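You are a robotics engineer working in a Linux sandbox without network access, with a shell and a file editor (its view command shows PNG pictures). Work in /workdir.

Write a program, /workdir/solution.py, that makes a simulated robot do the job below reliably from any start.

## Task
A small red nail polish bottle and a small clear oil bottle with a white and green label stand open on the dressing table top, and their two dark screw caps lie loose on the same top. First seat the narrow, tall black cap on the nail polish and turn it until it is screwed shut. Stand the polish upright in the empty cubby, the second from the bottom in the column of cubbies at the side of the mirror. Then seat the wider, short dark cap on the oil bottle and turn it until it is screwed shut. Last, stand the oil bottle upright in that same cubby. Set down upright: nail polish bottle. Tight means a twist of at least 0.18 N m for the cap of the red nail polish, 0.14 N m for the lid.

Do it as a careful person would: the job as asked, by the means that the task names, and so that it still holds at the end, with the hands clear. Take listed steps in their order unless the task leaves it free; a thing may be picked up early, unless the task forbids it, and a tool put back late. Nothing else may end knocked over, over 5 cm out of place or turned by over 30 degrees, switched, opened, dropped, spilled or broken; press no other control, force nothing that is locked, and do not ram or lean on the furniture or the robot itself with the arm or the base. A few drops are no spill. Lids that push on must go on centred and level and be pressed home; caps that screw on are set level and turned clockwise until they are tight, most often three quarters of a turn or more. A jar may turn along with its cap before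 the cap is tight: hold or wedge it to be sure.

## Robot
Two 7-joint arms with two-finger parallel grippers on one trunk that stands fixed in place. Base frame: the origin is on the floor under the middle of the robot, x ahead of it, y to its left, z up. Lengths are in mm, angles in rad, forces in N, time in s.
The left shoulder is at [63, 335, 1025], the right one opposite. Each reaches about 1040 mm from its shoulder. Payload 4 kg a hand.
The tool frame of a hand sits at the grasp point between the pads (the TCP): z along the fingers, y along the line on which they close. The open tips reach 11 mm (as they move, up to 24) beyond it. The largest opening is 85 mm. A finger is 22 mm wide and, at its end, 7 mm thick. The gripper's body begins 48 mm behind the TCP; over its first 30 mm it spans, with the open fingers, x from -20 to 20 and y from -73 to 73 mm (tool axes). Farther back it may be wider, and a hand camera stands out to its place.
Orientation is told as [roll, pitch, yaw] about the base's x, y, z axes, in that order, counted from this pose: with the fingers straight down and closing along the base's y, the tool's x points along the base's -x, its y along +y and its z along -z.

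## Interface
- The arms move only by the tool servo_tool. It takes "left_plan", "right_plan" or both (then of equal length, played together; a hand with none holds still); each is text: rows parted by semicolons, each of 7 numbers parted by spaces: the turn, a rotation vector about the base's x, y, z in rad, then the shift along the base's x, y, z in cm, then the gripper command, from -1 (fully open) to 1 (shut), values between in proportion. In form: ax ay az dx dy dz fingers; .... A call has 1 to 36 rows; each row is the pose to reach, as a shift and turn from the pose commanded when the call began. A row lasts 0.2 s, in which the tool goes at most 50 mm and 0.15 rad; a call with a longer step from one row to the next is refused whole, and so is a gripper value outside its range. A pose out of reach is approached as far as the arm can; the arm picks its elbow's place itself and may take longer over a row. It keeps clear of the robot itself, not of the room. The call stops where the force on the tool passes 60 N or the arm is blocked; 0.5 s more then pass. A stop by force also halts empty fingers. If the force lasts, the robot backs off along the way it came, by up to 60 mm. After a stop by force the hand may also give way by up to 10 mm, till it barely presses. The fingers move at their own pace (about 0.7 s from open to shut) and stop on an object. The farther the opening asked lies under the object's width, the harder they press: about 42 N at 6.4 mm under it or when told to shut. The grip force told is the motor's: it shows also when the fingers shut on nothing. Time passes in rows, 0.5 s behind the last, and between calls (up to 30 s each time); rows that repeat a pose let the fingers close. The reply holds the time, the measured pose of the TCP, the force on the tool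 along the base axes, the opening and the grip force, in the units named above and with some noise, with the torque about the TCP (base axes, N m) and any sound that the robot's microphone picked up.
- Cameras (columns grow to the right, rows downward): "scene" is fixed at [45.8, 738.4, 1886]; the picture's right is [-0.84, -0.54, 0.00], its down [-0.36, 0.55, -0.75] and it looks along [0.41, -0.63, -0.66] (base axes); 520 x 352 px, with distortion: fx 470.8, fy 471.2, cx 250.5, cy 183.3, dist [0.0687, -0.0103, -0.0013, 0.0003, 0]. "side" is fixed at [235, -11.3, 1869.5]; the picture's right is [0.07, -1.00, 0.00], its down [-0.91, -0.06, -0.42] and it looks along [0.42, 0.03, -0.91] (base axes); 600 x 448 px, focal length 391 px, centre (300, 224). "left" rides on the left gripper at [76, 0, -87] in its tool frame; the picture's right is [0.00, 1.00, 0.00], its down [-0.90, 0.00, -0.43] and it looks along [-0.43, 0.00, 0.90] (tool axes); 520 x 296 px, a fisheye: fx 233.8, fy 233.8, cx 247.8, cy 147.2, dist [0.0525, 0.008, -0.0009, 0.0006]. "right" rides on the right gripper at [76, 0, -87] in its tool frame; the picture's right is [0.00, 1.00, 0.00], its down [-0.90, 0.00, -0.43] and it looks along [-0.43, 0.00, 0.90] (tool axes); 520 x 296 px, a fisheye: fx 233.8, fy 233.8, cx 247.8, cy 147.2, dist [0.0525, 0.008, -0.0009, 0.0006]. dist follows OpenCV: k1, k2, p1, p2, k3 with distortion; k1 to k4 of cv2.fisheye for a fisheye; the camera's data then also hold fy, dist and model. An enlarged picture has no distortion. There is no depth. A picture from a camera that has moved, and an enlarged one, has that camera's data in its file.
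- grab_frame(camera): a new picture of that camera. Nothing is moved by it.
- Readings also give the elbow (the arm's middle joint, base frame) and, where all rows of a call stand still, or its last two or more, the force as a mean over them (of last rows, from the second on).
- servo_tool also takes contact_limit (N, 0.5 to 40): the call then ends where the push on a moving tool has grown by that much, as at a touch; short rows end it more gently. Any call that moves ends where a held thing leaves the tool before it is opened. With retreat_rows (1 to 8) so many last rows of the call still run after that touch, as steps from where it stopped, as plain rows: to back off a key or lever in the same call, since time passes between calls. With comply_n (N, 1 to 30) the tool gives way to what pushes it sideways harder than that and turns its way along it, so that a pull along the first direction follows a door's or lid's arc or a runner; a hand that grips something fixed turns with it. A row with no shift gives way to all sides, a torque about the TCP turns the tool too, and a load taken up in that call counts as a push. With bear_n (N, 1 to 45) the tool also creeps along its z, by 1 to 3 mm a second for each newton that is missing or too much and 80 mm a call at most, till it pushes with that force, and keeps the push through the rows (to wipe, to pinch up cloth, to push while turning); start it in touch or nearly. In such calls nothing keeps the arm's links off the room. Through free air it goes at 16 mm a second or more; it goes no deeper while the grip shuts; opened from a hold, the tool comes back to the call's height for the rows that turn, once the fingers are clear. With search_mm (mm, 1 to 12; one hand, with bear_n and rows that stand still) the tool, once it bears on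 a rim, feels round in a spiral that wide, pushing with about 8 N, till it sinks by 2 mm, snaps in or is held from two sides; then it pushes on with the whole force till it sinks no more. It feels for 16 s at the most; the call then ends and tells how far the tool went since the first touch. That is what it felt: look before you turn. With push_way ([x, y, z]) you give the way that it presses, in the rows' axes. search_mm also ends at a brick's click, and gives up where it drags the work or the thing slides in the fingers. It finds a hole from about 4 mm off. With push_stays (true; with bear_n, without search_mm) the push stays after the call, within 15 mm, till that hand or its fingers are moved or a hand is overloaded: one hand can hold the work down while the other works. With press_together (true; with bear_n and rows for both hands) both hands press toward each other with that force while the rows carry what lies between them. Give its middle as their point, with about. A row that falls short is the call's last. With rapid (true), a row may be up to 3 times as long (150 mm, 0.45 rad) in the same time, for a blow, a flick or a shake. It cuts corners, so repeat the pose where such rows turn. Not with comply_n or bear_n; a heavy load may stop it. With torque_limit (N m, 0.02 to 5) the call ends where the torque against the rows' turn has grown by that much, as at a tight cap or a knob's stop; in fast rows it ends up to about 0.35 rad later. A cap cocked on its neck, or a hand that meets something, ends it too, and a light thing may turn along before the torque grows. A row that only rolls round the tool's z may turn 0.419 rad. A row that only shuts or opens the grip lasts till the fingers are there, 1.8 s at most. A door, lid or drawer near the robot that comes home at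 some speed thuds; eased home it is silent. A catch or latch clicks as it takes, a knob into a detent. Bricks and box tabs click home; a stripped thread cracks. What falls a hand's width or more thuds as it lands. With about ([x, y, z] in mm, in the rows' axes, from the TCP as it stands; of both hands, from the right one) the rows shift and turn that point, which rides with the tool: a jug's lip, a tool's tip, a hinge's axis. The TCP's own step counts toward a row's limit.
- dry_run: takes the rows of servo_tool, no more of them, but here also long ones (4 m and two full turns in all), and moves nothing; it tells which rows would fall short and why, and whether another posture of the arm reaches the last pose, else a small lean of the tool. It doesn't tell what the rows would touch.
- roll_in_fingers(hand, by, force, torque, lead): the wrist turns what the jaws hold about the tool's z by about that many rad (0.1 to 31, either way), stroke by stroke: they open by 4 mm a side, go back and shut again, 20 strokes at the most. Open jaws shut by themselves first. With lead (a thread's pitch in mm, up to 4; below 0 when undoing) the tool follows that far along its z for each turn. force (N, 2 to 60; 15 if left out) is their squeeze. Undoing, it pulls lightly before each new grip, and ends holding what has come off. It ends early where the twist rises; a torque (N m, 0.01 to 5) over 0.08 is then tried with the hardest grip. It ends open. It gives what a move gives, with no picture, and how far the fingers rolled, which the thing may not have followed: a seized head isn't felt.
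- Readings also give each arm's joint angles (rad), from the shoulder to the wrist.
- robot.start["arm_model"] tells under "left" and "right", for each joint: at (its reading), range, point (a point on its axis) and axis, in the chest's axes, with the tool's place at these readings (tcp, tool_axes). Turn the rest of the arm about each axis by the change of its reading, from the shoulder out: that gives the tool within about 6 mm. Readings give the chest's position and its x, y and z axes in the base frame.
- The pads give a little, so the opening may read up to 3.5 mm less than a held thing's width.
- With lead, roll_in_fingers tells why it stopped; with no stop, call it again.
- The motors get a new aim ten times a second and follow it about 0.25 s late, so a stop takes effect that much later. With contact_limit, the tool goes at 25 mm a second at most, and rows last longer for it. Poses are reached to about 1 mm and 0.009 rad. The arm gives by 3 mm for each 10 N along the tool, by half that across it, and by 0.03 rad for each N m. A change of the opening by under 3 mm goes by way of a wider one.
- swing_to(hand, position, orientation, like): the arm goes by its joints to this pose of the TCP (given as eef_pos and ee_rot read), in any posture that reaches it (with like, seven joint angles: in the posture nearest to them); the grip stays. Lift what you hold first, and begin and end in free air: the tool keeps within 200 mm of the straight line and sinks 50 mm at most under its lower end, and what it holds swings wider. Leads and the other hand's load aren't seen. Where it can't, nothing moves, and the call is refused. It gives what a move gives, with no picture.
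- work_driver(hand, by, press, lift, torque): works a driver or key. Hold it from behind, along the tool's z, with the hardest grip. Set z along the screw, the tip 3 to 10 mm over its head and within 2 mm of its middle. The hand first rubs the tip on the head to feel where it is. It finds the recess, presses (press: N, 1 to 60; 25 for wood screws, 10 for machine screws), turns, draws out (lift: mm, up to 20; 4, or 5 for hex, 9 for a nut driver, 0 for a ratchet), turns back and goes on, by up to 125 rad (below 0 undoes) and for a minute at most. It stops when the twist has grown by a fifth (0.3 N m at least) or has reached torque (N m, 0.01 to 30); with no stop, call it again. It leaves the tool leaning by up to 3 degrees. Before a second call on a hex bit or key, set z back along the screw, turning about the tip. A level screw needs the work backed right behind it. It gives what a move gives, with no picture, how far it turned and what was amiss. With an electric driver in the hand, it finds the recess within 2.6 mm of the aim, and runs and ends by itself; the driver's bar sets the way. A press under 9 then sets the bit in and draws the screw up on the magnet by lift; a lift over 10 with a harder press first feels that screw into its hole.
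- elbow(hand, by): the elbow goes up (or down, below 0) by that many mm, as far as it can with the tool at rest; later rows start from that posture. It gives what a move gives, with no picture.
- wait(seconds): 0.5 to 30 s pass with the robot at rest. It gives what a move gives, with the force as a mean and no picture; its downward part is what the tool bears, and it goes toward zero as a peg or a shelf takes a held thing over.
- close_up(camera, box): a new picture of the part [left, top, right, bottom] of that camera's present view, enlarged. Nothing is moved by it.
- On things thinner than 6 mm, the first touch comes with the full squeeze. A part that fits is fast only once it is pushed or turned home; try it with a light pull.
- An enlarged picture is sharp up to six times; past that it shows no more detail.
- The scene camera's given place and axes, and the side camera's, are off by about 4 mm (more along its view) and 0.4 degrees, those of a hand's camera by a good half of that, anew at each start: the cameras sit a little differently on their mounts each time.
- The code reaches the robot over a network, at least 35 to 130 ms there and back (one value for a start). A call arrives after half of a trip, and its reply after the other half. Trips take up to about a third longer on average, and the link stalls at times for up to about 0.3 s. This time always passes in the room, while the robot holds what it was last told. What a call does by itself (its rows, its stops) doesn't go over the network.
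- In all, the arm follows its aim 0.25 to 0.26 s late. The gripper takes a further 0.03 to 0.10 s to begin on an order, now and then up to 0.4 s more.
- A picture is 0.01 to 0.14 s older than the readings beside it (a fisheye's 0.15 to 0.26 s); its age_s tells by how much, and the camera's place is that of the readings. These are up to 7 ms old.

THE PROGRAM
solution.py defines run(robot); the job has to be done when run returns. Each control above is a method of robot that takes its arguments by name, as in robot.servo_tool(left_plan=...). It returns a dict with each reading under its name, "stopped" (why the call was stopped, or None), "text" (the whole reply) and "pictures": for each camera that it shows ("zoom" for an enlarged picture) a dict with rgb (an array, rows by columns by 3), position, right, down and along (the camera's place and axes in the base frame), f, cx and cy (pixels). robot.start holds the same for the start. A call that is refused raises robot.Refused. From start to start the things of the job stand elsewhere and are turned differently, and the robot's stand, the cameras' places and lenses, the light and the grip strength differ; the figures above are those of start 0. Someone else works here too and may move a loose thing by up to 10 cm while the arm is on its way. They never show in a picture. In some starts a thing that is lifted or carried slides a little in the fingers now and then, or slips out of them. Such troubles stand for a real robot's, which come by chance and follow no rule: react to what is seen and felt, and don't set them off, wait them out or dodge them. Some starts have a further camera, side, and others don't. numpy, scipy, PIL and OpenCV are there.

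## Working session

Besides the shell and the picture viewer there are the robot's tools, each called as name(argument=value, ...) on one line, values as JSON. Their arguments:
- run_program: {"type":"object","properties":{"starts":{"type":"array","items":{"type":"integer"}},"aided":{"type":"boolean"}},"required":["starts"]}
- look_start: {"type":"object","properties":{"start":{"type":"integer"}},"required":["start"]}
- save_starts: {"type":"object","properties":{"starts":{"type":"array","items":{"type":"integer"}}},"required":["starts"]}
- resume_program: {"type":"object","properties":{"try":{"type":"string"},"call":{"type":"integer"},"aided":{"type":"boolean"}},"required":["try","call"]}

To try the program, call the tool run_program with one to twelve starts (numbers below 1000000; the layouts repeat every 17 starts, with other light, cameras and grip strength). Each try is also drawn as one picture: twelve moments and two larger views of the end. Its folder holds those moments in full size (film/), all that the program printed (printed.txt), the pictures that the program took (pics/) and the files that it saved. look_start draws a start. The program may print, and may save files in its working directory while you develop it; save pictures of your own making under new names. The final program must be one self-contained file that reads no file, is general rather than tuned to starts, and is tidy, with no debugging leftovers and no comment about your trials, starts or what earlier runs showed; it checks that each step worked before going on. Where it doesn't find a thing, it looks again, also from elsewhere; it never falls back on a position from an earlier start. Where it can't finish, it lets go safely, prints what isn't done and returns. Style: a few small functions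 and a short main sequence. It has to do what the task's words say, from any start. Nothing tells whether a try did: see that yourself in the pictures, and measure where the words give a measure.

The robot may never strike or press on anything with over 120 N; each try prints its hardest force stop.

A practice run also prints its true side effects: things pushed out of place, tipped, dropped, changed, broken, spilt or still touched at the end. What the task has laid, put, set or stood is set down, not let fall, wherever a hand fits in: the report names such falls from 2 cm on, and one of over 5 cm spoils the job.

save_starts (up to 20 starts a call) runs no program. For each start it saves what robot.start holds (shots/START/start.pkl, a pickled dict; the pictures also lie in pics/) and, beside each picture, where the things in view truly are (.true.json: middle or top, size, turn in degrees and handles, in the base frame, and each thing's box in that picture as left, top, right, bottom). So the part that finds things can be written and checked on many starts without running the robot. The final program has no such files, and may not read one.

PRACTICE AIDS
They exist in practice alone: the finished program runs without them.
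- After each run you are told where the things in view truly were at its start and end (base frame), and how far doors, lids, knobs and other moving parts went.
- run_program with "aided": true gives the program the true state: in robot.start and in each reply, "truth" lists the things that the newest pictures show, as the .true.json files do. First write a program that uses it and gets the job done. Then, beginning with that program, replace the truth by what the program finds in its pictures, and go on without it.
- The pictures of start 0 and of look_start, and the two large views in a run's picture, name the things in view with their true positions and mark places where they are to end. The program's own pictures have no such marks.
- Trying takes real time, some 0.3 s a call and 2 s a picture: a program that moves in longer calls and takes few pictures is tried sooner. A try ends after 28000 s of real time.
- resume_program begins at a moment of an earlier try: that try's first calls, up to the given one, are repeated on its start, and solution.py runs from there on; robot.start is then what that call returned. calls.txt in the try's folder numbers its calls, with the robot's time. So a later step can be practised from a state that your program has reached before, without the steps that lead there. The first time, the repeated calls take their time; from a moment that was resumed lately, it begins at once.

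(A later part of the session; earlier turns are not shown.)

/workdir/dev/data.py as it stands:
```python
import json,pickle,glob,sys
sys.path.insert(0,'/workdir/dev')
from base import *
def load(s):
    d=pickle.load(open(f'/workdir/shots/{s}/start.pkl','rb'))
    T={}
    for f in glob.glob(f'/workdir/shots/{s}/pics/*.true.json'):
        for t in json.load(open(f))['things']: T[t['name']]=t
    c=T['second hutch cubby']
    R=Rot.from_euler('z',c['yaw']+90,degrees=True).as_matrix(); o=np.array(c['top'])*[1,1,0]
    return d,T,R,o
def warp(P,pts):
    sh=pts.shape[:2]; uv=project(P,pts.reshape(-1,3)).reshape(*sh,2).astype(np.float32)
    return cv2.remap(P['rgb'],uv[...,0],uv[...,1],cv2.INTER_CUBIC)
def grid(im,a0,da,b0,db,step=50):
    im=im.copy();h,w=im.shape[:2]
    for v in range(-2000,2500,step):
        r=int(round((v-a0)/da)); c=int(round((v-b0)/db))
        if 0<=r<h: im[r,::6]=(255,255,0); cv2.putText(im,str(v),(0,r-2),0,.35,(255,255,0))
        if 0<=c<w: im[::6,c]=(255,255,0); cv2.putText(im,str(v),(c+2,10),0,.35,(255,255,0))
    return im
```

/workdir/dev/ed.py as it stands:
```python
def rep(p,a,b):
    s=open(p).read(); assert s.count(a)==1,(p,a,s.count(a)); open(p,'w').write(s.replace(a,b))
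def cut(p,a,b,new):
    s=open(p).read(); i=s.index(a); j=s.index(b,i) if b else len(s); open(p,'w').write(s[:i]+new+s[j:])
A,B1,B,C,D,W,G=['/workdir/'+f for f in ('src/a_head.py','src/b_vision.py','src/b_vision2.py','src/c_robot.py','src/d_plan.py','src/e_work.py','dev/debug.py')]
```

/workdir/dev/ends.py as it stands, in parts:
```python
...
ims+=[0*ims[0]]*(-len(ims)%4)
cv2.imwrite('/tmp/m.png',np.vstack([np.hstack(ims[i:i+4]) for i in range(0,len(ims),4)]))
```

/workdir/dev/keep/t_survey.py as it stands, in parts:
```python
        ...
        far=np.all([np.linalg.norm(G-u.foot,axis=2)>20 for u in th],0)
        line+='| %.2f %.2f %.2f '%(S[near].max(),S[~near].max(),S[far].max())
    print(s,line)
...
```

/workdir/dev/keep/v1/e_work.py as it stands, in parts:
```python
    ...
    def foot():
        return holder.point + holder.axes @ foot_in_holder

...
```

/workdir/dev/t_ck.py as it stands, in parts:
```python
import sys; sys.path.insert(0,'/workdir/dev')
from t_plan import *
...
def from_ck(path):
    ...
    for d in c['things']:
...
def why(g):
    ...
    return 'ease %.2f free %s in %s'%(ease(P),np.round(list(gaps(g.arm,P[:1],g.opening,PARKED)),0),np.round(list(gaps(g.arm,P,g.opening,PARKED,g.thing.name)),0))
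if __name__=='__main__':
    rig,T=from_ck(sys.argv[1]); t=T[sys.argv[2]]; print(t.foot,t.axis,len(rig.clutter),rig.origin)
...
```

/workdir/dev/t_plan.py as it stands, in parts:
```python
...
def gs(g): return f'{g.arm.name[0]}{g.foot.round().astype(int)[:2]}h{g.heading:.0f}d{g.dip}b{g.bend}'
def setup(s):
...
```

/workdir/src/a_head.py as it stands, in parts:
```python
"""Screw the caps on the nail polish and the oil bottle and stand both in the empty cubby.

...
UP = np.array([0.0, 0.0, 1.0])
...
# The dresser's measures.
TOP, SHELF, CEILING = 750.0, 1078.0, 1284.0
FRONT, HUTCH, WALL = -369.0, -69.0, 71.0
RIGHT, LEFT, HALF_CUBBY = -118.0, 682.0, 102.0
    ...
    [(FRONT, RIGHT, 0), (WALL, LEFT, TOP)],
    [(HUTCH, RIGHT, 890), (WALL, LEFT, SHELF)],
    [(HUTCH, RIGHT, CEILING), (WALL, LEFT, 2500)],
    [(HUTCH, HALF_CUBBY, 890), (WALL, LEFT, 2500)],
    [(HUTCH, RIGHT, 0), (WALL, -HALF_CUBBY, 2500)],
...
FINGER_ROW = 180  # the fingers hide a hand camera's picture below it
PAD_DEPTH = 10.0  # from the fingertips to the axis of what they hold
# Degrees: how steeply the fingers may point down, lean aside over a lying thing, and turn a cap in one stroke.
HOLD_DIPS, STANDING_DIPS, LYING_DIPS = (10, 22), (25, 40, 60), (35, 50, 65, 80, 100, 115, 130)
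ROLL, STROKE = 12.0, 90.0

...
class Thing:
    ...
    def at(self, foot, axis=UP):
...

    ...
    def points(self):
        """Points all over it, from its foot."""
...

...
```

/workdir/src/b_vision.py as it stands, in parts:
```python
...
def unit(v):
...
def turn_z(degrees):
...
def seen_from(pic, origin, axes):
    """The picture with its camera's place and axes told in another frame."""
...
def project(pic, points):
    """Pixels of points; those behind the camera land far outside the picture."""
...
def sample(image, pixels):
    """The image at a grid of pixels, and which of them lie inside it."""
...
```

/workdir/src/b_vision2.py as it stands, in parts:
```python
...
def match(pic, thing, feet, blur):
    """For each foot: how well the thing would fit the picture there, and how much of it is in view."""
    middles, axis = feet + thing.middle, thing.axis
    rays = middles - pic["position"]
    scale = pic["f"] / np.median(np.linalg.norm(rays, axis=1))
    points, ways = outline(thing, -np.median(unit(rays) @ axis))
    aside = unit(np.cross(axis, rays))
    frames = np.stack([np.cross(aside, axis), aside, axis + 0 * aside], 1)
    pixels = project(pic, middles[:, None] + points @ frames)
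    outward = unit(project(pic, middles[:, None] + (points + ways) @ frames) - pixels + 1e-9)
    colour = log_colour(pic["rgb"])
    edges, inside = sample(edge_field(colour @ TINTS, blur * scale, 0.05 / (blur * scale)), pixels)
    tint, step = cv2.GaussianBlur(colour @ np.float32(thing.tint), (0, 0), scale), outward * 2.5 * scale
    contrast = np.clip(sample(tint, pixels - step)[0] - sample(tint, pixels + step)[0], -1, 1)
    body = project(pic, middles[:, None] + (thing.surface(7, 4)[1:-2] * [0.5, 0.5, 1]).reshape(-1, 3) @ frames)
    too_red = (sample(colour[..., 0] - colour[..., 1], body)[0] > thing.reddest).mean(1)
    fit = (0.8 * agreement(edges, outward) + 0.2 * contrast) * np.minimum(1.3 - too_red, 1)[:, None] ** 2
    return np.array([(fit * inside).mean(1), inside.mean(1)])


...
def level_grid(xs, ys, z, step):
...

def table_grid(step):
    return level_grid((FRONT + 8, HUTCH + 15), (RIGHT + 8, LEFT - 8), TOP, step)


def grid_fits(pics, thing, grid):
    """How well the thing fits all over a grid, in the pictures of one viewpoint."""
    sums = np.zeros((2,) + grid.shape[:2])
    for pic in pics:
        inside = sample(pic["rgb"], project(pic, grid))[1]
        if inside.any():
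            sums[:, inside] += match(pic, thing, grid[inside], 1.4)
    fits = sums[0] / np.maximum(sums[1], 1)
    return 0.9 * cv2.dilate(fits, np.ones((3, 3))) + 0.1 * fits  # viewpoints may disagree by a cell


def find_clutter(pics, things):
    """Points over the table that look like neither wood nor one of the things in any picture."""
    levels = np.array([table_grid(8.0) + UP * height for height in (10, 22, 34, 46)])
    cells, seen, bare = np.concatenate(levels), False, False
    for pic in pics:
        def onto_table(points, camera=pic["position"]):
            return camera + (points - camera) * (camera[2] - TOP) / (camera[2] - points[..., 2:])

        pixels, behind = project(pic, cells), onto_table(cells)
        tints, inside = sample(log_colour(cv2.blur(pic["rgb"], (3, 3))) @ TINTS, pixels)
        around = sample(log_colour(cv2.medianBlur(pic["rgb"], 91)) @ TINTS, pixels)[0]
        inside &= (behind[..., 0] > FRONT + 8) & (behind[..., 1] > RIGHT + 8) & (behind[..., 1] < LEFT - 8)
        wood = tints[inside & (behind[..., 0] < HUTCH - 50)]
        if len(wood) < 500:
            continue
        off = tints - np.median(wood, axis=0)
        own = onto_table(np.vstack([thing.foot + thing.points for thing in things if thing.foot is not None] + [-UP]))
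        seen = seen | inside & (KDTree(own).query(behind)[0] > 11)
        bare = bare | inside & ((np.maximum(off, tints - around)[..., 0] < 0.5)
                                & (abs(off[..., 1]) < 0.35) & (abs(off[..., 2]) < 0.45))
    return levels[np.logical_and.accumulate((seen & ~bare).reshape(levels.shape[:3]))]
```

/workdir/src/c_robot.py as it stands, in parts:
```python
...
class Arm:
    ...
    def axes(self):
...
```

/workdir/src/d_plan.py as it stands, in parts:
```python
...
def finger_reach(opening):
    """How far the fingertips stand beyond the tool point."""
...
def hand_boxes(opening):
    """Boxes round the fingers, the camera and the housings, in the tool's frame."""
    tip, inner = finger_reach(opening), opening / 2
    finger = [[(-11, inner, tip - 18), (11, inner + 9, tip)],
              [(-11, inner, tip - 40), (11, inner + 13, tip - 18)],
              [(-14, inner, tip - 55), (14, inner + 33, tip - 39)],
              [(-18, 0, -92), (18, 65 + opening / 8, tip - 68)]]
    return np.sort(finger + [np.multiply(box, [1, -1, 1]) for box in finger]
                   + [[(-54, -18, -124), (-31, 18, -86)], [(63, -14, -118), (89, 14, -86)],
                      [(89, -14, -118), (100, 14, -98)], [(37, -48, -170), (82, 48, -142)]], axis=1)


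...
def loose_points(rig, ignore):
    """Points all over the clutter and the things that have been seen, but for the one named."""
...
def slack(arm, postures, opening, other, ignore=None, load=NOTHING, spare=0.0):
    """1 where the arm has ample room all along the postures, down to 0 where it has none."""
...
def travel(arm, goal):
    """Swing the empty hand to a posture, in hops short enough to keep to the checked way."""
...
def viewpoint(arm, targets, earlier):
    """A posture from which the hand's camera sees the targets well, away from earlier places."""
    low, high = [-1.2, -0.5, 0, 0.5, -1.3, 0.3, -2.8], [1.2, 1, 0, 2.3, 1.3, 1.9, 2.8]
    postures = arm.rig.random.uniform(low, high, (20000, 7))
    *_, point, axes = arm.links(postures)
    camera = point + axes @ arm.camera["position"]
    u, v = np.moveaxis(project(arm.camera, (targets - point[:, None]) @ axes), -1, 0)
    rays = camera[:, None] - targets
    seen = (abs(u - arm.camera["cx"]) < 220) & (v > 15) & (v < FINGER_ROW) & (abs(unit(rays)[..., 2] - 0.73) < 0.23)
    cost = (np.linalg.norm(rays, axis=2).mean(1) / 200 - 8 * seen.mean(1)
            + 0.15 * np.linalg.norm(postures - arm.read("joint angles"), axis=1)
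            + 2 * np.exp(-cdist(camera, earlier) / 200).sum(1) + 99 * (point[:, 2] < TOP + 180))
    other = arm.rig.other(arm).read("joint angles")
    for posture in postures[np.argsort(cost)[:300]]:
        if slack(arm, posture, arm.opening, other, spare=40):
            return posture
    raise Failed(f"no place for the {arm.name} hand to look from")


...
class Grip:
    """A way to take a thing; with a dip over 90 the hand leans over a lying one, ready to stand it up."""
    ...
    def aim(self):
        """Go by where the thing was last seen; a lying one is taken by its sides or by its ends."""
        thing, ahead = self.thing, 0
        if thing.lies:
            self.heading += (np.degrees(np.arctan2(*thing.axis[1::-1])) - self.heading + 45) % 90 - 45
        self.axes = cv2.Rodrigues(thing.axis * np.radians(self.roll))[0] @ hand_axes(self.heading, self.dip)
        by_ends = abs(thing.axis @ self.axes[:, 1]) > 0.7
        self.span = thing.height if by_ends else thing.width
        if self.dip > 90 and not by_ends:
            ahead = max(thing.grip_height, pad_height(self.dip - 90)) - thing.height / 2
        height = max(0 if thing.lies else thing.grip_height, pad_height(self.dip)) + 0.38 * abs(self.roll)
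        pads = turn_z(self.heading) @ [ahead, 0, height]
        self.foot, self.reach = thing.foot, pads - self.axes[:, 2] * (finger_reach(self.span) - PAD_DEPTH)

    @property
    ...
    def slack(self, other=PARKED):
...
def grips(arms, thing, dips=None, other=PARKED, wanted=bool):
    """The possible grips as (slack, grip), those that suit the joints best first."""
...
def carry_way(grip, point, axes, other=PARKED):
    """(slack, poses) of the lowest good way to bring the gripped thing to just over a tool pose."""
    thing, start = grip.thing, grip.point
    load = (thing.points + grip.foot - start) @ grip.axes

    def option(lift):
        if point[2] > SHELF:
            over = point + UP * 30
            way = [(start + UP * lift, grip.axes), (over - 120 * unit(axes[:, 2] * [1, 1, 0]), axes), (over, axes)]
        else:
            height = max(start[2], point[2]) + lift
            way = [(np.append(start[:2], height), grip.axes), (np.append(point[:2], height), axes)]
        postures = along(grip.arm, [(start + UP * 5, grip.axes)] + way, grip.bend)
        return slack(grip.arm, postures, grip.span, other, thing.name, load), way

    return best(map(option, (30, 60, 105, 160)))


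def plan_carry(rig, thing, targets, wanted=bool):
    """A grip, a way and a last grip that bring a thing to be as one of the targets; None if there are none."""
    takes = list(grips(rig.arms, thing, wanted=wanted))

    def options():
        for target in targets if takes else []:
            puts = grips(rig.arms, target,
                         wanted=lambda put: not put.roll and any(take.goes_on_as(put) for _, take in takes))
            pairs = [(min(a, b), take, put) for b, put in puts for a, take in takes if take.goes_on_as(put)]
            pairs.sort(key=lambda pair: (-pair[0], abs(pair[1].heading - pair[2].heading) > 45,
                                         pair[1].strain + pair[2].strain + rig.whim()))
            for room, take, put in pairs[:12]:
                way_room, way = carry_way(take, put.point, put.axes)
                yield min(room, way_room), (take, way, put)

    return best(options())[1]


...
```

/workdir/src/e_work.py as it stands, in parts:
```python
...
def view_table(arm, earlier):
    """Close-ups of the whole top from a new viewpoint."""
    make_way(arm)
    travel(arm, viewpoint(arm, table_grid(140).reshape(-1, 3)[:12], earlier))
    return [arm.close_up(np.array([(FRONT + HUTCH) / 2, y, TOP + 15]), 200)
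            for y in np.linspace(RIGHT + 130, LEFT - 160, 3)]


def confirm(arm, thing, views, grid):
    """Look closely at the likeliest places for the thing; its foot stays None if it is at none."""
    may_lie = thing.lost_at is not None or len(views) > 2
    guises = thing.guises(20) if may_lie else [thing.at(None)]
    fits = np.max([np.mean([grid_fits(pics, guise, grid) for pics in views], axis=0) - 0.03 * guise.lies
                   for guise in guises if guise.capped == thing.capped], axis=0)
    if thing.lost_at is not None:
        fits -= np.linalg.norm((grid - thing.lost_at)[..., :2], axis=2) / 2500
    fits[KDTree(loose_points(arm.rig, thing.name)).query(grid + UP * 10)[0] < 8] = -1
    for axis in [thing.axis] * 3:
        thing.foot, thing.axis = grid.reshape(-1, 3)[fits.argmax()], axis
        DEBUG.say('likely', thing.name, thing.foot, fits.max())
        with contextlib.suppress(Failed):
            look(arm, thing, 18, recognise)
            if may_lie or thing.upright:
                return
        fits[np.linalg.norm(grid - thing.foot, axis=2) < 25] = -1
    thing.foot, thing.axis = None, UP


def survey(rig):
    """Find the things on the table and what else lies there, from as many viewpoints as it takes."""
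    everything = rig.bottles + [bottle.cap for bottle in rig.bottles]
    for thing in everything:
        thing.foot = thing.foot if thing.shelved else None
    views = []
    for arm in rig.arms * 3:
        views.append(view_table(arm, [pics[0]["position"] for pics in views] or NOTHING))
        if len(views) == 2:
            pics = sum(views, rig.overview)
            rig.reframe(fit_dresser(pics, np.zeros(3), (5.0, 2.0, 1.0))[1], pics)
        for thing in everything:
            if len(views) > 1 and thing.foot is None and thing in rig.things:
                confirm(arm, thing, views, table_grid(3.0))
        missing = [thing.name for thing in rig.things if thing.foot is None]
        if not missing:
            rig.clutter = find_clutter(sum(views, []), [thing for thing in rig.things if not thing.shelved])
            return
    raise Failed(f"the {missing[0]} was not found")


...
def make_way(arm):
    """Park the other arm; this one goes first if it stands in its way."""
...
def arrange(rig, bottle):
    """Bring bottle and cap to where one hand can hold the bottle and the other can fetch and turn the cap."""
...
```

```bash
cd /workdir && cat > /tmp/e.py <<'EOF'
import sys; sys.path.insert(0,'/workdir/dev')
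from ed import *
rep(A,'TOP, SHELF, CEILING = 750.0, 1078.0, 1284.0','TOP, UNDERSIDE, SHELF, CEILING = 750.0, 890.0, 1078.0, 1284.0')
rep(A,'''    [(HUTCH, RIGHT, 890), (WALL, LEFT, SHELF)],
''','''    [(HUTCH + 9, RIGHT, UNDERSIDE), (WALL, LEFT, SHELF)],  # a hand that reaches under it comes close
    [(HUTCH, RIGHT, UNDERSIDE + 20), (WALL, LEFT, SHELF)],
''')
rep(A,'[(HUTCH, HALF_CUBBY, 890), (WALL, LEFT, 2500)]','[(HUTCH, HALF_CUBBY, SHELF), (WALL, LEFT, 2500)]')
rep(A,'''HOLD_DIPS, STANDING_DIPS, LYING_DIPS = (10, 22), (25, 40, 60), (35, 50, 65, 80, 100, 115, 130)
''','''UNDER_DIP, HOLD_DIPS = 16, (10, 22)
STANDING_DIPS, LYING_DIPS = (UNDER_DIP, 25, 40, 60), (35, 50, 65, 80, 100, 115, 130)
''')
rep(D,'''[(63, -14, -118), (89, 14, -86)],
                      [(89, -14, -118), (100, 14, -98)]''','''[(63, -14, -118), (86, 14, -84)],
                      [(86, -14, -118), (100, 14, -98)]''')
rep(D,'''        thing, ahead = self.thing, 0
''','''        thing, ahead, depth = self.thing, 0, PAD_DEPTH
''')
rep(D,'''        pads = turn_z(self.heading) @ [ahead, 0, height]
        self.foot, self.reach = thing.foot, pads - self.axes[:, 2] * (finger_reach(self.span) - PAD_DEPTH)
''','''        if self.dip == UNDER_DIP:  # by the fingertips, with the hand just clear of the table
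            height, depth = 25.5, 4
        pads = turn_z(self.heading) @ [ahead, 0, height]
        self.foot, self.reach = thing.foot, pads - self.axes[:, 2] * (finger_reach(self.span) - depth)
''')
rep(D,'''    load = (thing.points + grip.foot - start) @ grip.axes
''','''    load = (thing.points + grip.foot - start) @ grip.axes
    rise = grip.axes[:, 2] / grip.axes[2, 2] if grip.dip == UNDER_DIP else UP  # out from under the hutch first
''')
rep(D,'way = [(start + UP * lift, grip.axes), (over','way = [(start + rise * lift, grip.axes), (over')
rep(D,'way = [(np.append(start[:2], height), grip.axes), (np','way = [(start + rise * (height - start[2]), grip.axes), (np')
rep(D,'[(start + UP * 5, grip.axes)]','[(start + rise * 5, grip.axes)]')
rep(D,'''    takes = list(grips(rig.arms, thing, wanted=wanted))
''','''    under = thing.foot[0] > HUTCH
    takes = list(grips(rig.arms, thing, wanted=lambda take: wanted(take) and (under or take.dip != UNDER_DIP)))
''')
rep(D,'''    seen = (abs(u - arm.camera["cx"]) < 220) & (v > 15) & (v < FINGER_ROW) & (abs(unit(rays)[..., 2] - 0.73) < 0.23)
''','''    seen = ((abs(u - arm.camera["cx"]) < 220) & (v > 15) & (v < FINGER_ROW)
            & (abs(unit(rays)[..., 2] - 0.73) < 0.23) & ~hidden(camera[:, None], targets))
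''')
rep(B,'''    return level_grid((FRONT + 8, HUTCH + 15), (RIGHT + 8, LEFT - 8), TOP, step)

''','''    return level_grid((FRONT + 8, WALL - 40), (RIGHT + 8, LEFT - 8), TOP, step)


def hidden(camera, points):
    """Which of the points under the hutch it hides from a camera in front of it."""
    rays = camera - points
    _, y, z = np.moveaxis(points + rays * (HUTCH - points[..., :1]) / np.minimum(rays[..., :1], -1), -1, 0)
    return (points[..., 0] > HUTCH) & (points[..., 2] < UNDERSIDE) & ((z > UNDERSIDE) | (y < -HALF_CUBBY))

''')
rep(B,'''        inside = sample(pic["rgb"], project(pic, grid))[1]
''','''        inside = sample(pic["rgb"], project(pic, grid))[1] & ~hidden(pic["position"], grid + thing.middle)
''')
rep(B,'''        wood = tints[inside & (behind''','''        inside &= ~hidden(pic["position"], cells)
        wood = tints[inside & (behind''')
rep(W,'''    """Close-ups of the whole top from a new viewpoint."""
    make_way(arm)
    travel(arm, viewpoint(arm, table_grid(140).reshape(-1, 3)[:12], earlier))
''','''    """Close-ups of the whole top from a new viewpoint; after the first two, from where it sees under the hutch."""
    targets = level_grid((FRONT + 8, HUTCH if len(earlier) < 2 else WALL), (RIGHT + 8, 400), TOP, 140)
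    make_way(arm)
    travel(arm, viewpoint(arm, targets.reshape(-1, 3), earlier))
''')
rep(W,'''    for axis in [thing.axis] * 3:
''','''    fits[hidden(views[-1][0]["position"], grid + thing.middle)] = -1
    for axis in [thing.axis] * 3:
''')
EOF
python3 /tmp/e.py && cat > dev/t_under.py <<'EOF'
import sys; sys.path.insert(0,'/workdir/dev')
from t_ck import *
import json,os
def views_of(run,rig):
    fs=sorted(glob.glob(f'/workdir/runs/{run}/pics/*_zoom.png')); P=[]
    for f in fs:
        j=json.load(open(f[:-4]+'.json')); pic={k:np.array(v) if isinstance(v,list) else v for k,v in j.items()}
        pic['rgb']=cv2.imread(f)[...,::-1].copy(); pic['n']=int(os.path.basename(f).split('_')[0]); P.append(seen_from(pic,rig.origin,rig.axes))
    V=[];i=0
    while i<len(P)-2:
        if P[i+2]['n']==P[i]['n']+2 and np.linalg.norm(P[i]['position']-P[i+2]['position'])<4 and (i==0 or np.linalg.norm(P[i]['position']-P[i-1]['position'])>30) and P[i]['position'][2]>950: V.append(P[i:i+3]); i+=3
        else: i+=1
    return V
def show(rig,V,C):
    G=table_grid(1.6)[::-1,::-1].swapaxes(0,1); im=0
    for p in V[-1][::-1]:
        a,m=sample(p['rgb'],project(p,G)); im=np.where(m[...,None],a,im)
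    im=(255*(im/255.)**.6).astype(np.uint8).copy()
    for x,y,z in C[np.argsort(C[:,2])]:
        cv2.circle(im,(int((G[0,0,1]-y)/1.6),int((G[0,0,0]-x)/1.6)),1,(255,int((z-TOP)*5),0),-1)
    return im
if __name__=='__main__':
    rig,T=from_ck('/workdir/runs/030_start1027/ck035.pkl'); V=views_of('030_start1027',rig); print(len(V),[v[0]['n'] for v in V])
    T['nail polish'].foot=np.array([7,102,TOP]); G=table_grid(3.); ims=[]
    for k in range(2,14):
        line=f'{V[k][0]["n"]} {V[k][0]["position"].round()} hid {hidden(V[k][0]["position"],np.array([7,102,770.]))} '
        for t in T.values():
            S=grid_fits(V[k],t.at(None),G); near=np.linalg.norm(G-t.foot,axis=2)<14; U=(G[...,0]>HUTCH+15)&(np.linalg.norm(G-[7,102,TOP],axis=2)>20)
            line+='| %.2f %.2f '%(S[near].max(),S[U].max())
        print(line,flush=True)
    for k in (2,8,14):
        for n in (2,3,4): ims.append(show(rig,V[k:k+n],find_clutter(sum(V[k:k+n],[]),rig.things)))
    cv2.imwrite('/tmp/m.png',np.vstack([np.hstack(ims[i:i+3]) for i in range(0,9,3)])[...,::-1])
EOF
OMP_NUM_THREADS=1 python3 dev/t_under.py
```

```text
44 [6, 15, 54, 61, 82, 96, 110, 124, 138, 143, 163, 177, 191, 204, 217, 224, 243, 256, 269, 281, 294, 300, 319, 332, 345, 359, 373, 379, 397, 408, 421, 434, 448, 454, 472, 484, 496, 507, 519, 525, 544, 558, 570, 583]
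54 [-517.  241. 1107.] hid False | 0.72 0.39 | 0.48 0.18 | 0.57 0.33 | 0.71 0.27 
61 [ -46. -331. 1162.] hid True | 0.00 0.00 | 0.39 0.00 | 0.80 0.00 | 0.62 0.00 
82 [-562.   25. 1238.] hid False | 0.74 0.44 | 0.48 0.26 | 0.56 0.47 | 0.66 0.44 
96 [-331. -327. 1193.] hid False | 0.83 0.44 | 0.54 0.22 | 0.79 0.51 | 0.63 0.37 
110 [-545.  401. 1187.] hid False | 0.84 0.47 | 0.55 0.22 | 0.81 0.45 | 0.73 0.43 
124 [ -46. -260. 1272.] hid True | 0.00 0.00 | 0.46 0.00 | 0.75 0.00 | 0.56 0.00 
138 [-574.   95. 1065.] hid False | 0.81 0.37 | 0.50 0.20 | 0.73 0.42 | 0.74 0.44 
143 [-168. -336. 1145.] hid True | 0.00 0.27 | 0.49 0.26 | 0.77 0.47 | 0.59 0.46 
163 [-387.  303. 1074.] hid False | 0.80 0.42 | 0.58 0.26 | 0.61 0.41 | 0.71 0.39 
177 [-420. -297. 1166.] hid False | 0.84 0.42 | 0.46 0.25 | 0.56 0.49 | 0.72 0.36 
191 [-517.  387. 1242.] hid False | 0.79 0.57 | 0.52 0.24 | 0.78 0.45 | 0.69 0.47 
204 [ -94. -363. 1347.] hid True | 0.00 0.00 | 0.50 0.00 | 0.76 0.00 | 0.61 0.00 
```

View /tmp/m.png

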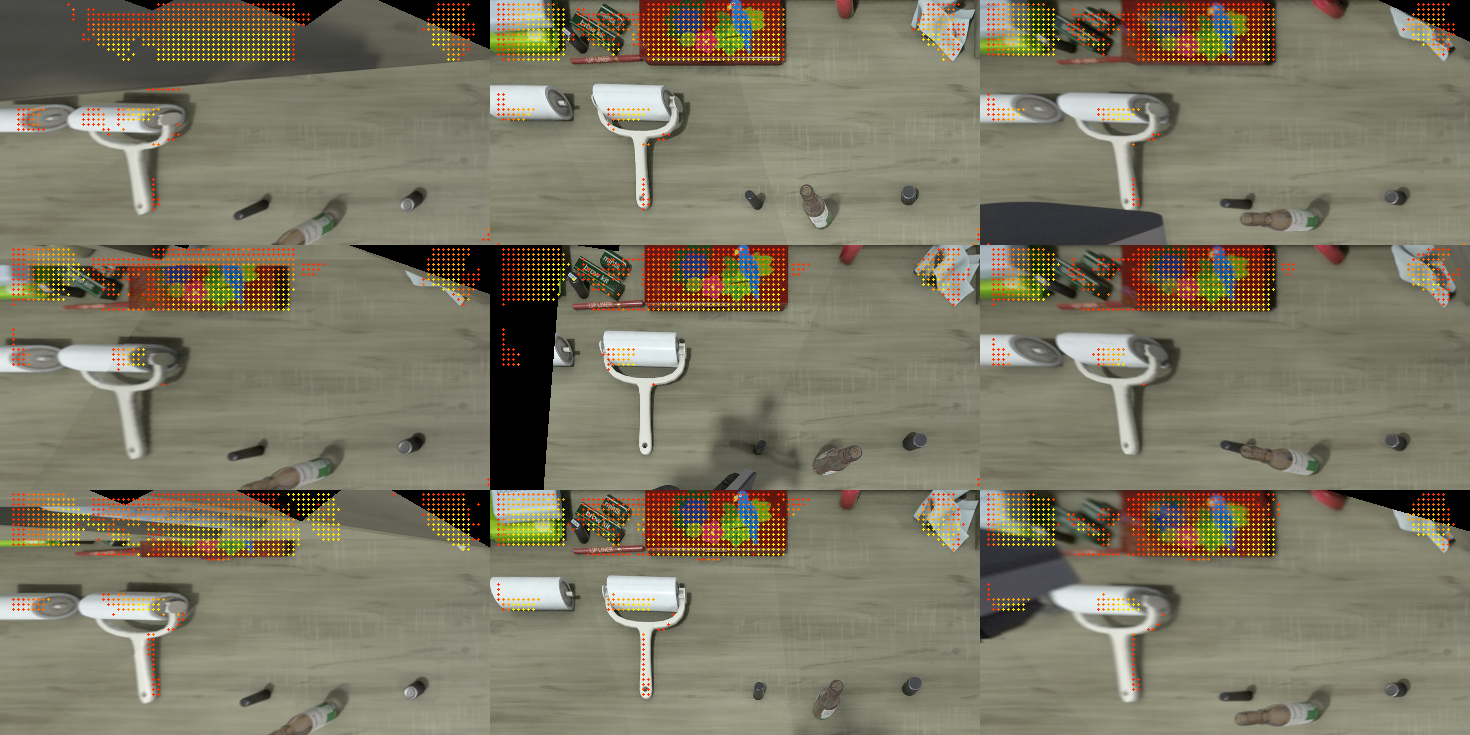

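```bash
cd /workdir && cat > /tmp/e.py <<'EOF'
import sys; sys.path.insert(0,'/workdir/dev')
from ed import *
rep(B,'''def table_grid(step):
    return level_grid((FRONT + 8, WALL - 40), (RIGHT + 8, LEFT - 8), TOP, step)
''','''def table_grid(step, front=FRONT + 8, back=WALL - 40):
    return level_grid((front, back), (RIGHT + 8, LEFT - 8), TOP, step)
''')
rep(W,'''level_grid((FRONT + 8, HUTCH if len(earlier) < 2 else WALL), (RIGHT + 8, 400), TOP, 140)''','''table_grid(140, back=HUTCH if len(earlier) < 2 else WALL)[:4]''')
rep(W,'''    for axis in [thing.axis] * 3:
        thing.foot''','''    for axis in [thing.axis] * 3:
        if fits.max() == -1:
            break
        thing.foot''')
rep(W,'''    views = []
    for arm in rig.arms * 3:''','''    views, areas = [], [table_grid(3.0, back=HUTCH + 15)] + [table_grid(3.0, front=HUTCH)] * bool(rig.failures)
    for arm in rig.arms * 3:''')
rep(W,'''        for thing in everything:
            if len(views) > 1 and thing.foot is None and thing in rig.things:
                confirm(arm, thing, views, table_grid(3.0))''','''        for area, thing in itertools.product(areas, everything):
            if len(views) > 1 and thing.foot is None and thing in rig.things:
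                confirm(arm, thing, views, area)''')
EOF
python3 /tmp/e.py && cat > dev/t_und2.py <<'EOF'
import sys; sys.path.insert(0,'/workdir/dev')
from t_plan import *
import t_plan
def clutter2():
    B=[(-310,-195,410,435,22),(-200,-125,358,490,46),(-175,-125,535,662,46),(-72,28,205,670,46),(-64,28,-92,-4,34)]
    return np.array([(x,y,750+z) for a,b,c,d,h in B for x in np.arange(a,b+1,8) for y in np.arange(c,d+1,8) for z in range(10,h+1,12)],float)
def case(i):
    R=np.random.default_rng(i); s=R.choice([7,7,7,2,2,4]); rig,things=setup(s); rig.clutter=clutter2(); t=things[0]; f=t.foot
    while True:
        t.foot=f+turn_z(R.uniform(0,360))[0]*R.uniform(50,100)
        if cdist(t.foot+t.points,loose_points(rig,t.name)).min()>10 and t.foot[0]>-85 and t.foot[1]>-85: break
    t.foot=t.foot+[R.uniform(-1,5),0,0]
    return rig,things,f'{i} L{s} {t.name} '+str([t.foot[:2].round().astype(int).tolist() for t in things])
if __name__=='__main__':
  for i in (range(int(sys.argv[1]),int(sys.argv[2])) if sys.argv[1]!='l' else map(int,sys.argv[2:])):
    rig,things,head=case(i); print('case',head,flush=True); t0=time.time(); OUT.clear()
    try: arrange(rig,things[0])
    except Failed as e: OUT.append(f'FAILED {e}')
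    print('    ',' | '.join(OUT),'t%.0f'%(time.time()-t0),flush=True)
EOF
export OMP_NUM_THREADS=1; (timeout 550 python3 dev/t_und2.py 0 20 > /tmp/a.txt &  timeout 550 python3 dev/t_und2.py 20 40 > /tmp/b.txt; wait); cat /tmp/a.txt /tmp/b.txt | paste - - | sed 's/nail polish //; s/, \[-299.*\]\]//' | cut -c1-200
```

```text
case 0 L4 [[-68, 182]	     nail r[-68 182]h45d16b-1>r[-319  177]h60d16b-1 lift30 s0.7 t66
case 1 L7 [[-34, 117]	     nail l[-34 117]h15d16b-1>l[-179  -68]h30d16b-1 lift30 s1.0 | tall r[-299  241]h105d60b1>r[-249  107]h105d60b1 lift60 s1.0 t50
case 2 L4 [[-66, 182]	     nail r[-66 182]h45d16b-1>r[-319  177]h60d16b-1 lift30 s0.5 t78
case 3 L2 [[-72, 23]	     nail l[-72  23]h-30d25b-1>l[-249  -68]h-45d25b-1 lift30 s0.1 t32
case 4 L2 [[-74, 23]
     nail r[-68 173]h45d16b-1>r[-319  177]h60d16b-1 lift30 s1.0 t26	case 21 L7 [[-19, 56]
     nail l[-19  56]h-30d16b-1>l[-249  -68]h-30d16b-1 lift105 s0.6 t23	case 22 L2 [[-70, 33]
     nail r[-70  33]h0d25b1>r[-284  -68]h0d25b1 lift30 s0.5 t25	case 23 L7 [[-27, 45]
     nail l[-27  45]h-30d16b-1>l[-249  -68]h-30d16b-1 lift105 s0.6 t22	case 24 L7 [[-15, 54]
     nail l[-15  54]h-30d16b-1>l[-179  -68]h15d16b-1 lift105 s1.0 | tall r[-299  241]h105d60b1>r[-249  107]h105d60b1 lift60 s1.0 t34	case 25 L2 [[-67, 32]
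     nail l[-67  32]h-15d16b-1>l[-284  -68]h-75d16b-1 lift30 s0.6 t29	case 26 L4 [[-82, 164]
     nail r[-82 164]h45d25b-1>r[-319  177]h75d25b-1 lift30 s1.0 t47	case 27 L7 [[-81, 148]
     nail l[-81 148]h15d25b-1>l[-179  -68]h30d25b-1 lift30 s1.0 | tall r[-299  241]h105d60b1>r[-249  107]h105d60b1 lift60 s1.0 t82	case 28 L2 [[-64, 56]
     nail l[-64  56]h0d25b-1>l[-284  -68]h30d25b-1 lift30 s1.0 t56	case 29 L4 [[-71, 171]
     nail l[-71 171]h45d25b-1>l[-319  177]h75d25b-1 lift30 s0.9 t48	case 30 L7 [[-49, 148]
     nail l[-49 148]h15d16b-1>l[-179  -68]h30d16b-1 lift30 s1.0 | tall r[-299  241]h105d60b1>r[-249  107]h105d60b1 lift60 s1.0 t85	case 31 L2 [[-75, 77]
     nail l[-75  77]h15d25b-1>l[-249  -68]h30d25b-1 lift30 s1.0 t34	case 32 L4 [[-78, 178]
```

```bash
cd /workdir && cat > /tmp/w.py <<'EOF'
import sys; sys.path.insert(0,'/workdir/dev')
from t_und2 import *
from t_ck import why
for i in map(int,sys.argv[1:]):
    rig,things,head=case(i); print(head); t=things[0]
    for arm in rig.arms:
      for bend in (-1,1):
        for dip in STANDING_DIPS:
          for h in range(-90,91,15):
            g=Grip(arm,t,h,dip,bend)
            if g.postures is not None: print(' ',gs(g),why(g),'%.1f'%g.slack())
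EOF
OMP_NUM_THREADS=1 python3 /tmp/w.py 4 32 | awk '{print}' | cut -c1-110 | grep -v 'in \[ *-\?[01]\. ' | head -90
```

```text
4 L2 nail polish [[-74, 23], [-299, 241], [-146, 162], [-289, 1]]
  l[-74  23]h-45d16b-1 ease 1.00 free [ 47. 241.  27.] in [  2. 241.  -5.] 0.0
  l[-74  23]h-30d16b-1 ease 1.00 free [ 66. 241.  34.] in [  2. 238.  -1.] 0.0
  l[-74  23]h-15d16b-1 ease 1.00 free [ 81. 240.  64.] in [  2. 233.  10.] 0.9
  l[-74  23]h0d16b-1 ease 1.00 free [ 88. 225.  69.] in [  2. 219.   4.] 0.3
  l[-74  23]h15d16b-1 ease 1.00 free [ 81. 184.  69.] in [  2. 184.  -1.] 0.0
  l[-74  23]h30d16b-1 ease 1.00 free [ 66. 134.  92.] in [  2. 134.  -1.] 0.0
  l[-74  23]h45d16b-1 ease 1.00 free [42. 99. 86.] in [ 2. 99. -1.] 0.0
  l[-74  23]h-45d25b-1 ease 1.00 free [ 39. 241.  35.] in [  5. 239.  -4.] 0.0
  l[-74  23]h-30d25b-1 ease 1.00 free [ 57. 241.  38.] in [  5. 237.   3.] 0.2
  l[-74  23]h-15d25b-1 ease 1.00 free [ 71. 238.  62.] in [  5. 231.   4.] 0.3
  l[-74  23]h0d25b-1 ease 1.00 free [ 81. 222.  86.] in [  5. 217.  -1.] 0.0
  l[-74  23]h15d25b-1 ease 1.00 free [ 71. 187.  86.] in [  5. 187.  -1.] 0.0
  l[-74  23]h30d25b-1 ease 1.00 free [ 57. 144.  95.] in [  5. 144.  -1.] 0.0
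  l[-74  23]h45d25b-1 ease 1.00 free [ 32. 112.  81.] in [  2. 112.  -1.] 0.0
  l[-74  23]h-30d40b-1 ease 1.00 free [ 41. 239.  60.] in [  2. 234.   8.] 0.7
  l[-74  23]h-15d40b-1 ease 1.00 free [ 55. 234.  74.] in [  5. 226.   2.] 0.1
  l[-74  23]h0d40b-1 ease 0.56 free [ 63. 219.  98.] in [  5. 214.  -1.] 0.0
  l[-74  23]h15d40b-1 ease 0.46 free [ 55. 192. 103.] in [  5. 192.  -1.] 0.0
  l[-74  23]h30d40b-1 ease 1.00 free [ 41. 161.  98.] in [  2. 161.  -1.] 0.0
  l[-74  23]h60d60b-1 ease 1.00 free [  0. 160.  89.] in [-11. 160.  -1.] 0.0
  l[-74  23]h-45d16b1 ease 1.00 free [ 47. 241.  27.] in [  2. 241.  -5.] 0.0
  l[-74  23]h-30d16b1 ease 1.00 free [ 66. 241.  34.] in [  2. 238.  -1.] 0.0
  l[-74  23]h-15d16b1 ease 0.48 free [ 81. 240.  64.] in [  2. 233.  10.] 0.5
  l[-74  23]h30d16b1 ease 0.31 free [ 66. 134.  92.] in [  2. 134.  -1.] 0.0
  l[-74  23]h45d16b1 ease 1.00 free [42. 99. 86.] in [ 2. 99. -1.] 0.0
  l[-74  23]h-45d25b1 ease 1.00 free [ 39. 241.  35.] in [  5. 239.  -4.] 0.0
  l[-74  23]h-30d25b1 ease 1.00 free [ 57. 241.  38.] in [  5. 237.   3.] 0.2
  l[-74  23]h-15d25b1 ease 1.00 free [ 71. 238.  62.] in [  5. 231.   4.] 0.3
  l[-74  23]h30d25b1 ease 1.00 free [ 57. 144.  95.] in [  5. 144.  -1.] 0.0
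  l[-74  23]h45d25b1 ease 1.00 free [ 32. 112.  81.] in [  2. 112.  -1.] 0.0
  l[-74  23]h-30d40b1 ease 1.00 free [ 41. 239.  60.] in [  2. 234.   8.] 0.7
  l[-74  23]h-15d40b1 ease 1.00 free [ 55. 234.  74.] in [  5. 226.   2.] 0.1
  l[-74  23]h0d40b1 ease 0.56 free [ 63. 219.  98.] in [  5. 214.  -1.] 0.0
  l[-74  23]h15d40b1 ease 0.46 free [ 55. 192. 103.] in [  5. 192.  -1.] 0.0
  l[-74  23]h30d40b1 ease 1.00 free [ 41. 161.  98.] in [  2. 161.  -1.] 0.0
  l[-74  23]h60d60b1 ease 1.00 free [  0. 160.  89.] in [-11. 160.  -1.] 0.0
  r[-74  23]h-15d16b-1 ease 1.00 free [ 81. 157.  64.] in [  2. 157.  10.] 0.9
  r[-74  23]h0d16b-1 ease 1.00 free [ 88. 146.  69.] in [  2. 146.   4.] 0.3
  r[-74  23]h15d16b-1 ease 1.00 free [ 81. 144.  69.] in [  2. 144.  -1.] 0.0
  r[-74  23]h30d16b-1 ease 1.00 free [ 66. 158.  92.] in [  2. 158.  -1.] 0.0
  r[-74  23]h45d16b-1 ease 1.00 free [ 42. 195.  86.] in [  2. 195.  -1.] 0.0
  r[-74  23]h75d16b-1 ease 0.74 free [  0. 241.  65.] in [-13. 241.  -1.] 0.0
  r[-74  23]h90d16b-1 ease 1.00 free [  0. 241.  65.] in [-42. 241.  -1.] 0.0
  r[-74  23]h-15d25b-1 ease 1.00 free [ 71. 165.  62.] in [  5. 165.   4.] 0.3
  r[-74  23]h0d25b-1 ease 1.00 free [ 81. 157.  86.] in [  5. 157.  -1.] 0.0
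  r[-74  23]h15d25b-1 ease 1.00 free [ 71. 158.  86.] in [  5. 158.  -1.] 0.0
  r[-74  23]h30d25b-1 ease 1.00 free [ 57. 172.  95.] in [  5. 172.  -1.] 0.0
  r[-74  23]h45d25b-1 ease 1.00 free [ 32. 205.  81.] in [  2. 205.  -1.] 0.0
  r[-74  23]h75d25b-1 ease 1.00 free [  0. 241.  63.] in [-17. 241.  -1.] 0.0
  r[-74  23]h90d25b-1 ease 1.00 free [  0. 241.  63.] in [-42. 241.  -1.] 0.0
  r[-74  23]h-15d40b-1 ease 1.00 free [ 55. 181.  74.] in [  5. 181.   2.] 0.1
  r[-74  23]h0d40b-1 ease 1.00 free [ 63. 178.  98.] in [  5. 178.  -1.] 0.0
  r[-74  23]h15d40b-1 ease 1.00 free [ 55. 182. 103.] in [  5. 182.  -1.] 0.0
  r[-74  23]h30d40b-1 ease 1.00 free [ 41. 195.  98.] in [  2. 195.  -1.] 0.0
  r[-74  23]h75d40b-1 ease 1.00 free [  0. 241.  76.] in [-22. 241.  -1.] 0.0
  r[-74  23]h90d40b-1 ease 1.00 free [ -7. 241.  76.] in [-42. 241.  -1.] 0.0
  r[-74  23]h90d60b-1 ease 1.00 free [-42. 241.  89.] in [-49. 241.   3.] 0.0
  r[-74  23]h-15d16b1 ease 1.00 free [ 81. 157.  64.] in [  2. 157.  10.] 0.9
  r[-74  23]h0d16b1 ease 1.00 free [ 88. 146.  69.] in [  2. 146.   4.] 0.3
  r[-74  23]h15d16b1 ease 1.00 free [ 81. 144.  69.] in [  2. 144.  -1.] 0.0
  r[-74  23]h-15d25b1 ease 1.00 free [ 71. 165.  62.] in [  5. 165.   4.] 0.3
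  r[-74  23]h0d25b1 ease 1.00 free [ 81. 157.  86.] in [  5. 157.  -1.] 0.0
  r[-74  23]h15d25b1 ease 1.00 free [ 71. 158.  86.] in [  5. 158.  -1.] 0.0
  r[-74  23]h-15d40b1 ease 1.00 free [ 55. 181.  74.] in [  5. 181.   2.] 0.1
  r[-74  23]h0d40b1 ease 1.00 free [ 63. 178.  98.] in [  5. 178.  -1.] 0.0
  r[-74  23]h15d40b1 ease 1.00 free [ 55. 182. 103.] in [  5. 182.  -1.] 0.0
  r[-74  23]h30d40b1 ease 1.00 free [ 41. 195.  98.] in [  2. 195.  -1.] 0.0
  r[-74  23]h75d40b1 ease 0.14 free [  0. 241.  76.] in [-22. 241.  -1.] 0.0
  r[-74  23]h90d40b1 ease 1.00 free [ -7. 241.  76.] in [-42. 241.  -1.] 0.0
  r[-74  23]h90d60b1 ease 1.00 free [-42. 241.  89.] in [-49. 241.   3.] 0.0
32 L4 nail polish [[-78, 178], [-299, 241], [-163, -63], [-289, 1]]
  l[-78 178]h-30d16b-1 ease 1.00 free [ 71. 241.  68.] in [  2. 241.  -1.] 0.0
  l[-78 178]h-15d16b-1 ease 1.00 free [ 85. 241.  60.] in [  2. 241.  -1.] 0.0
  l[-78 178]h0d16b-1 ease 1.00 free [ 88. 241.  71.] in [  2. 240.   0.] 0.0
  l[-78 178]h15d16b-1 ease 1.00 free [ 85. 234.  97.] in [  2. 232.   7.] 0.6
  l[-78 178]h30d16b-1 ease 1.00 free [ 71. 206.  84.] in [  2. 206.  13.] 1.0
  l[-78 178]h45d16b-1 ease 1.00 free [ 51. 172.  57.] in [  2. 172.  19.] 1.0
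  l[-78 178]h60d16b-1 ease 1.00 free [ 18. 148.  26.] in [  2. 148.  -1.] 0.0
  l[-78 178]h-30d25b-1 ease 1.00 free [ 61. 241.  84.] in [  5. 241.  -1.] 0.0
  l[-78 178]h-15d25b-1 ease 1.00 free [ 76. 241.  78.] in [  5. 241.  -1.] 0.0
  l[-78 178]h0d25b-1 ease 1.00 free [ 85. 241.  87.] in [  5. 239.  -1.] 0.0
  l[-78 178]h15d25b-1 ease 1.00 free [ 76. 233. 103.] in [  5. 232.   1.] 0.0
  l[-78 178]h30d25b-1 ease 1.00 free [ 61. 209. 102.] in [  5. 209.   6.] 0.5
  l[-78 178]h45d25b-1 ease 1.00 free [ 43. 180.  74.] in [  5. 180.  12.] 1.0
  l[-78 178]h60d25b-1 ease 1.00 free [  7. 158.  45.] in [  5. 158.  19.] 0.0
  l[-78 178]h-30d40b-1 ease 1.00 free [ 46. 241.  86.] in [  5. 241.  -1.] 0.0
  l[-78 178]h-15d40b-1 ease 1.00 free [ 58. 241.  97.] in [  5. 241.  -1.] 0.0
  l[-78 178]h0d40b-1 ease 1.00 free [ 67. 240. 103.] in [  5. 237.  -1.] 0.0
  l[-78 178]h30d40b-1 ease 0.26 free [ 46. 215. 103.] in [  5. 215.   5.] 0.3
```

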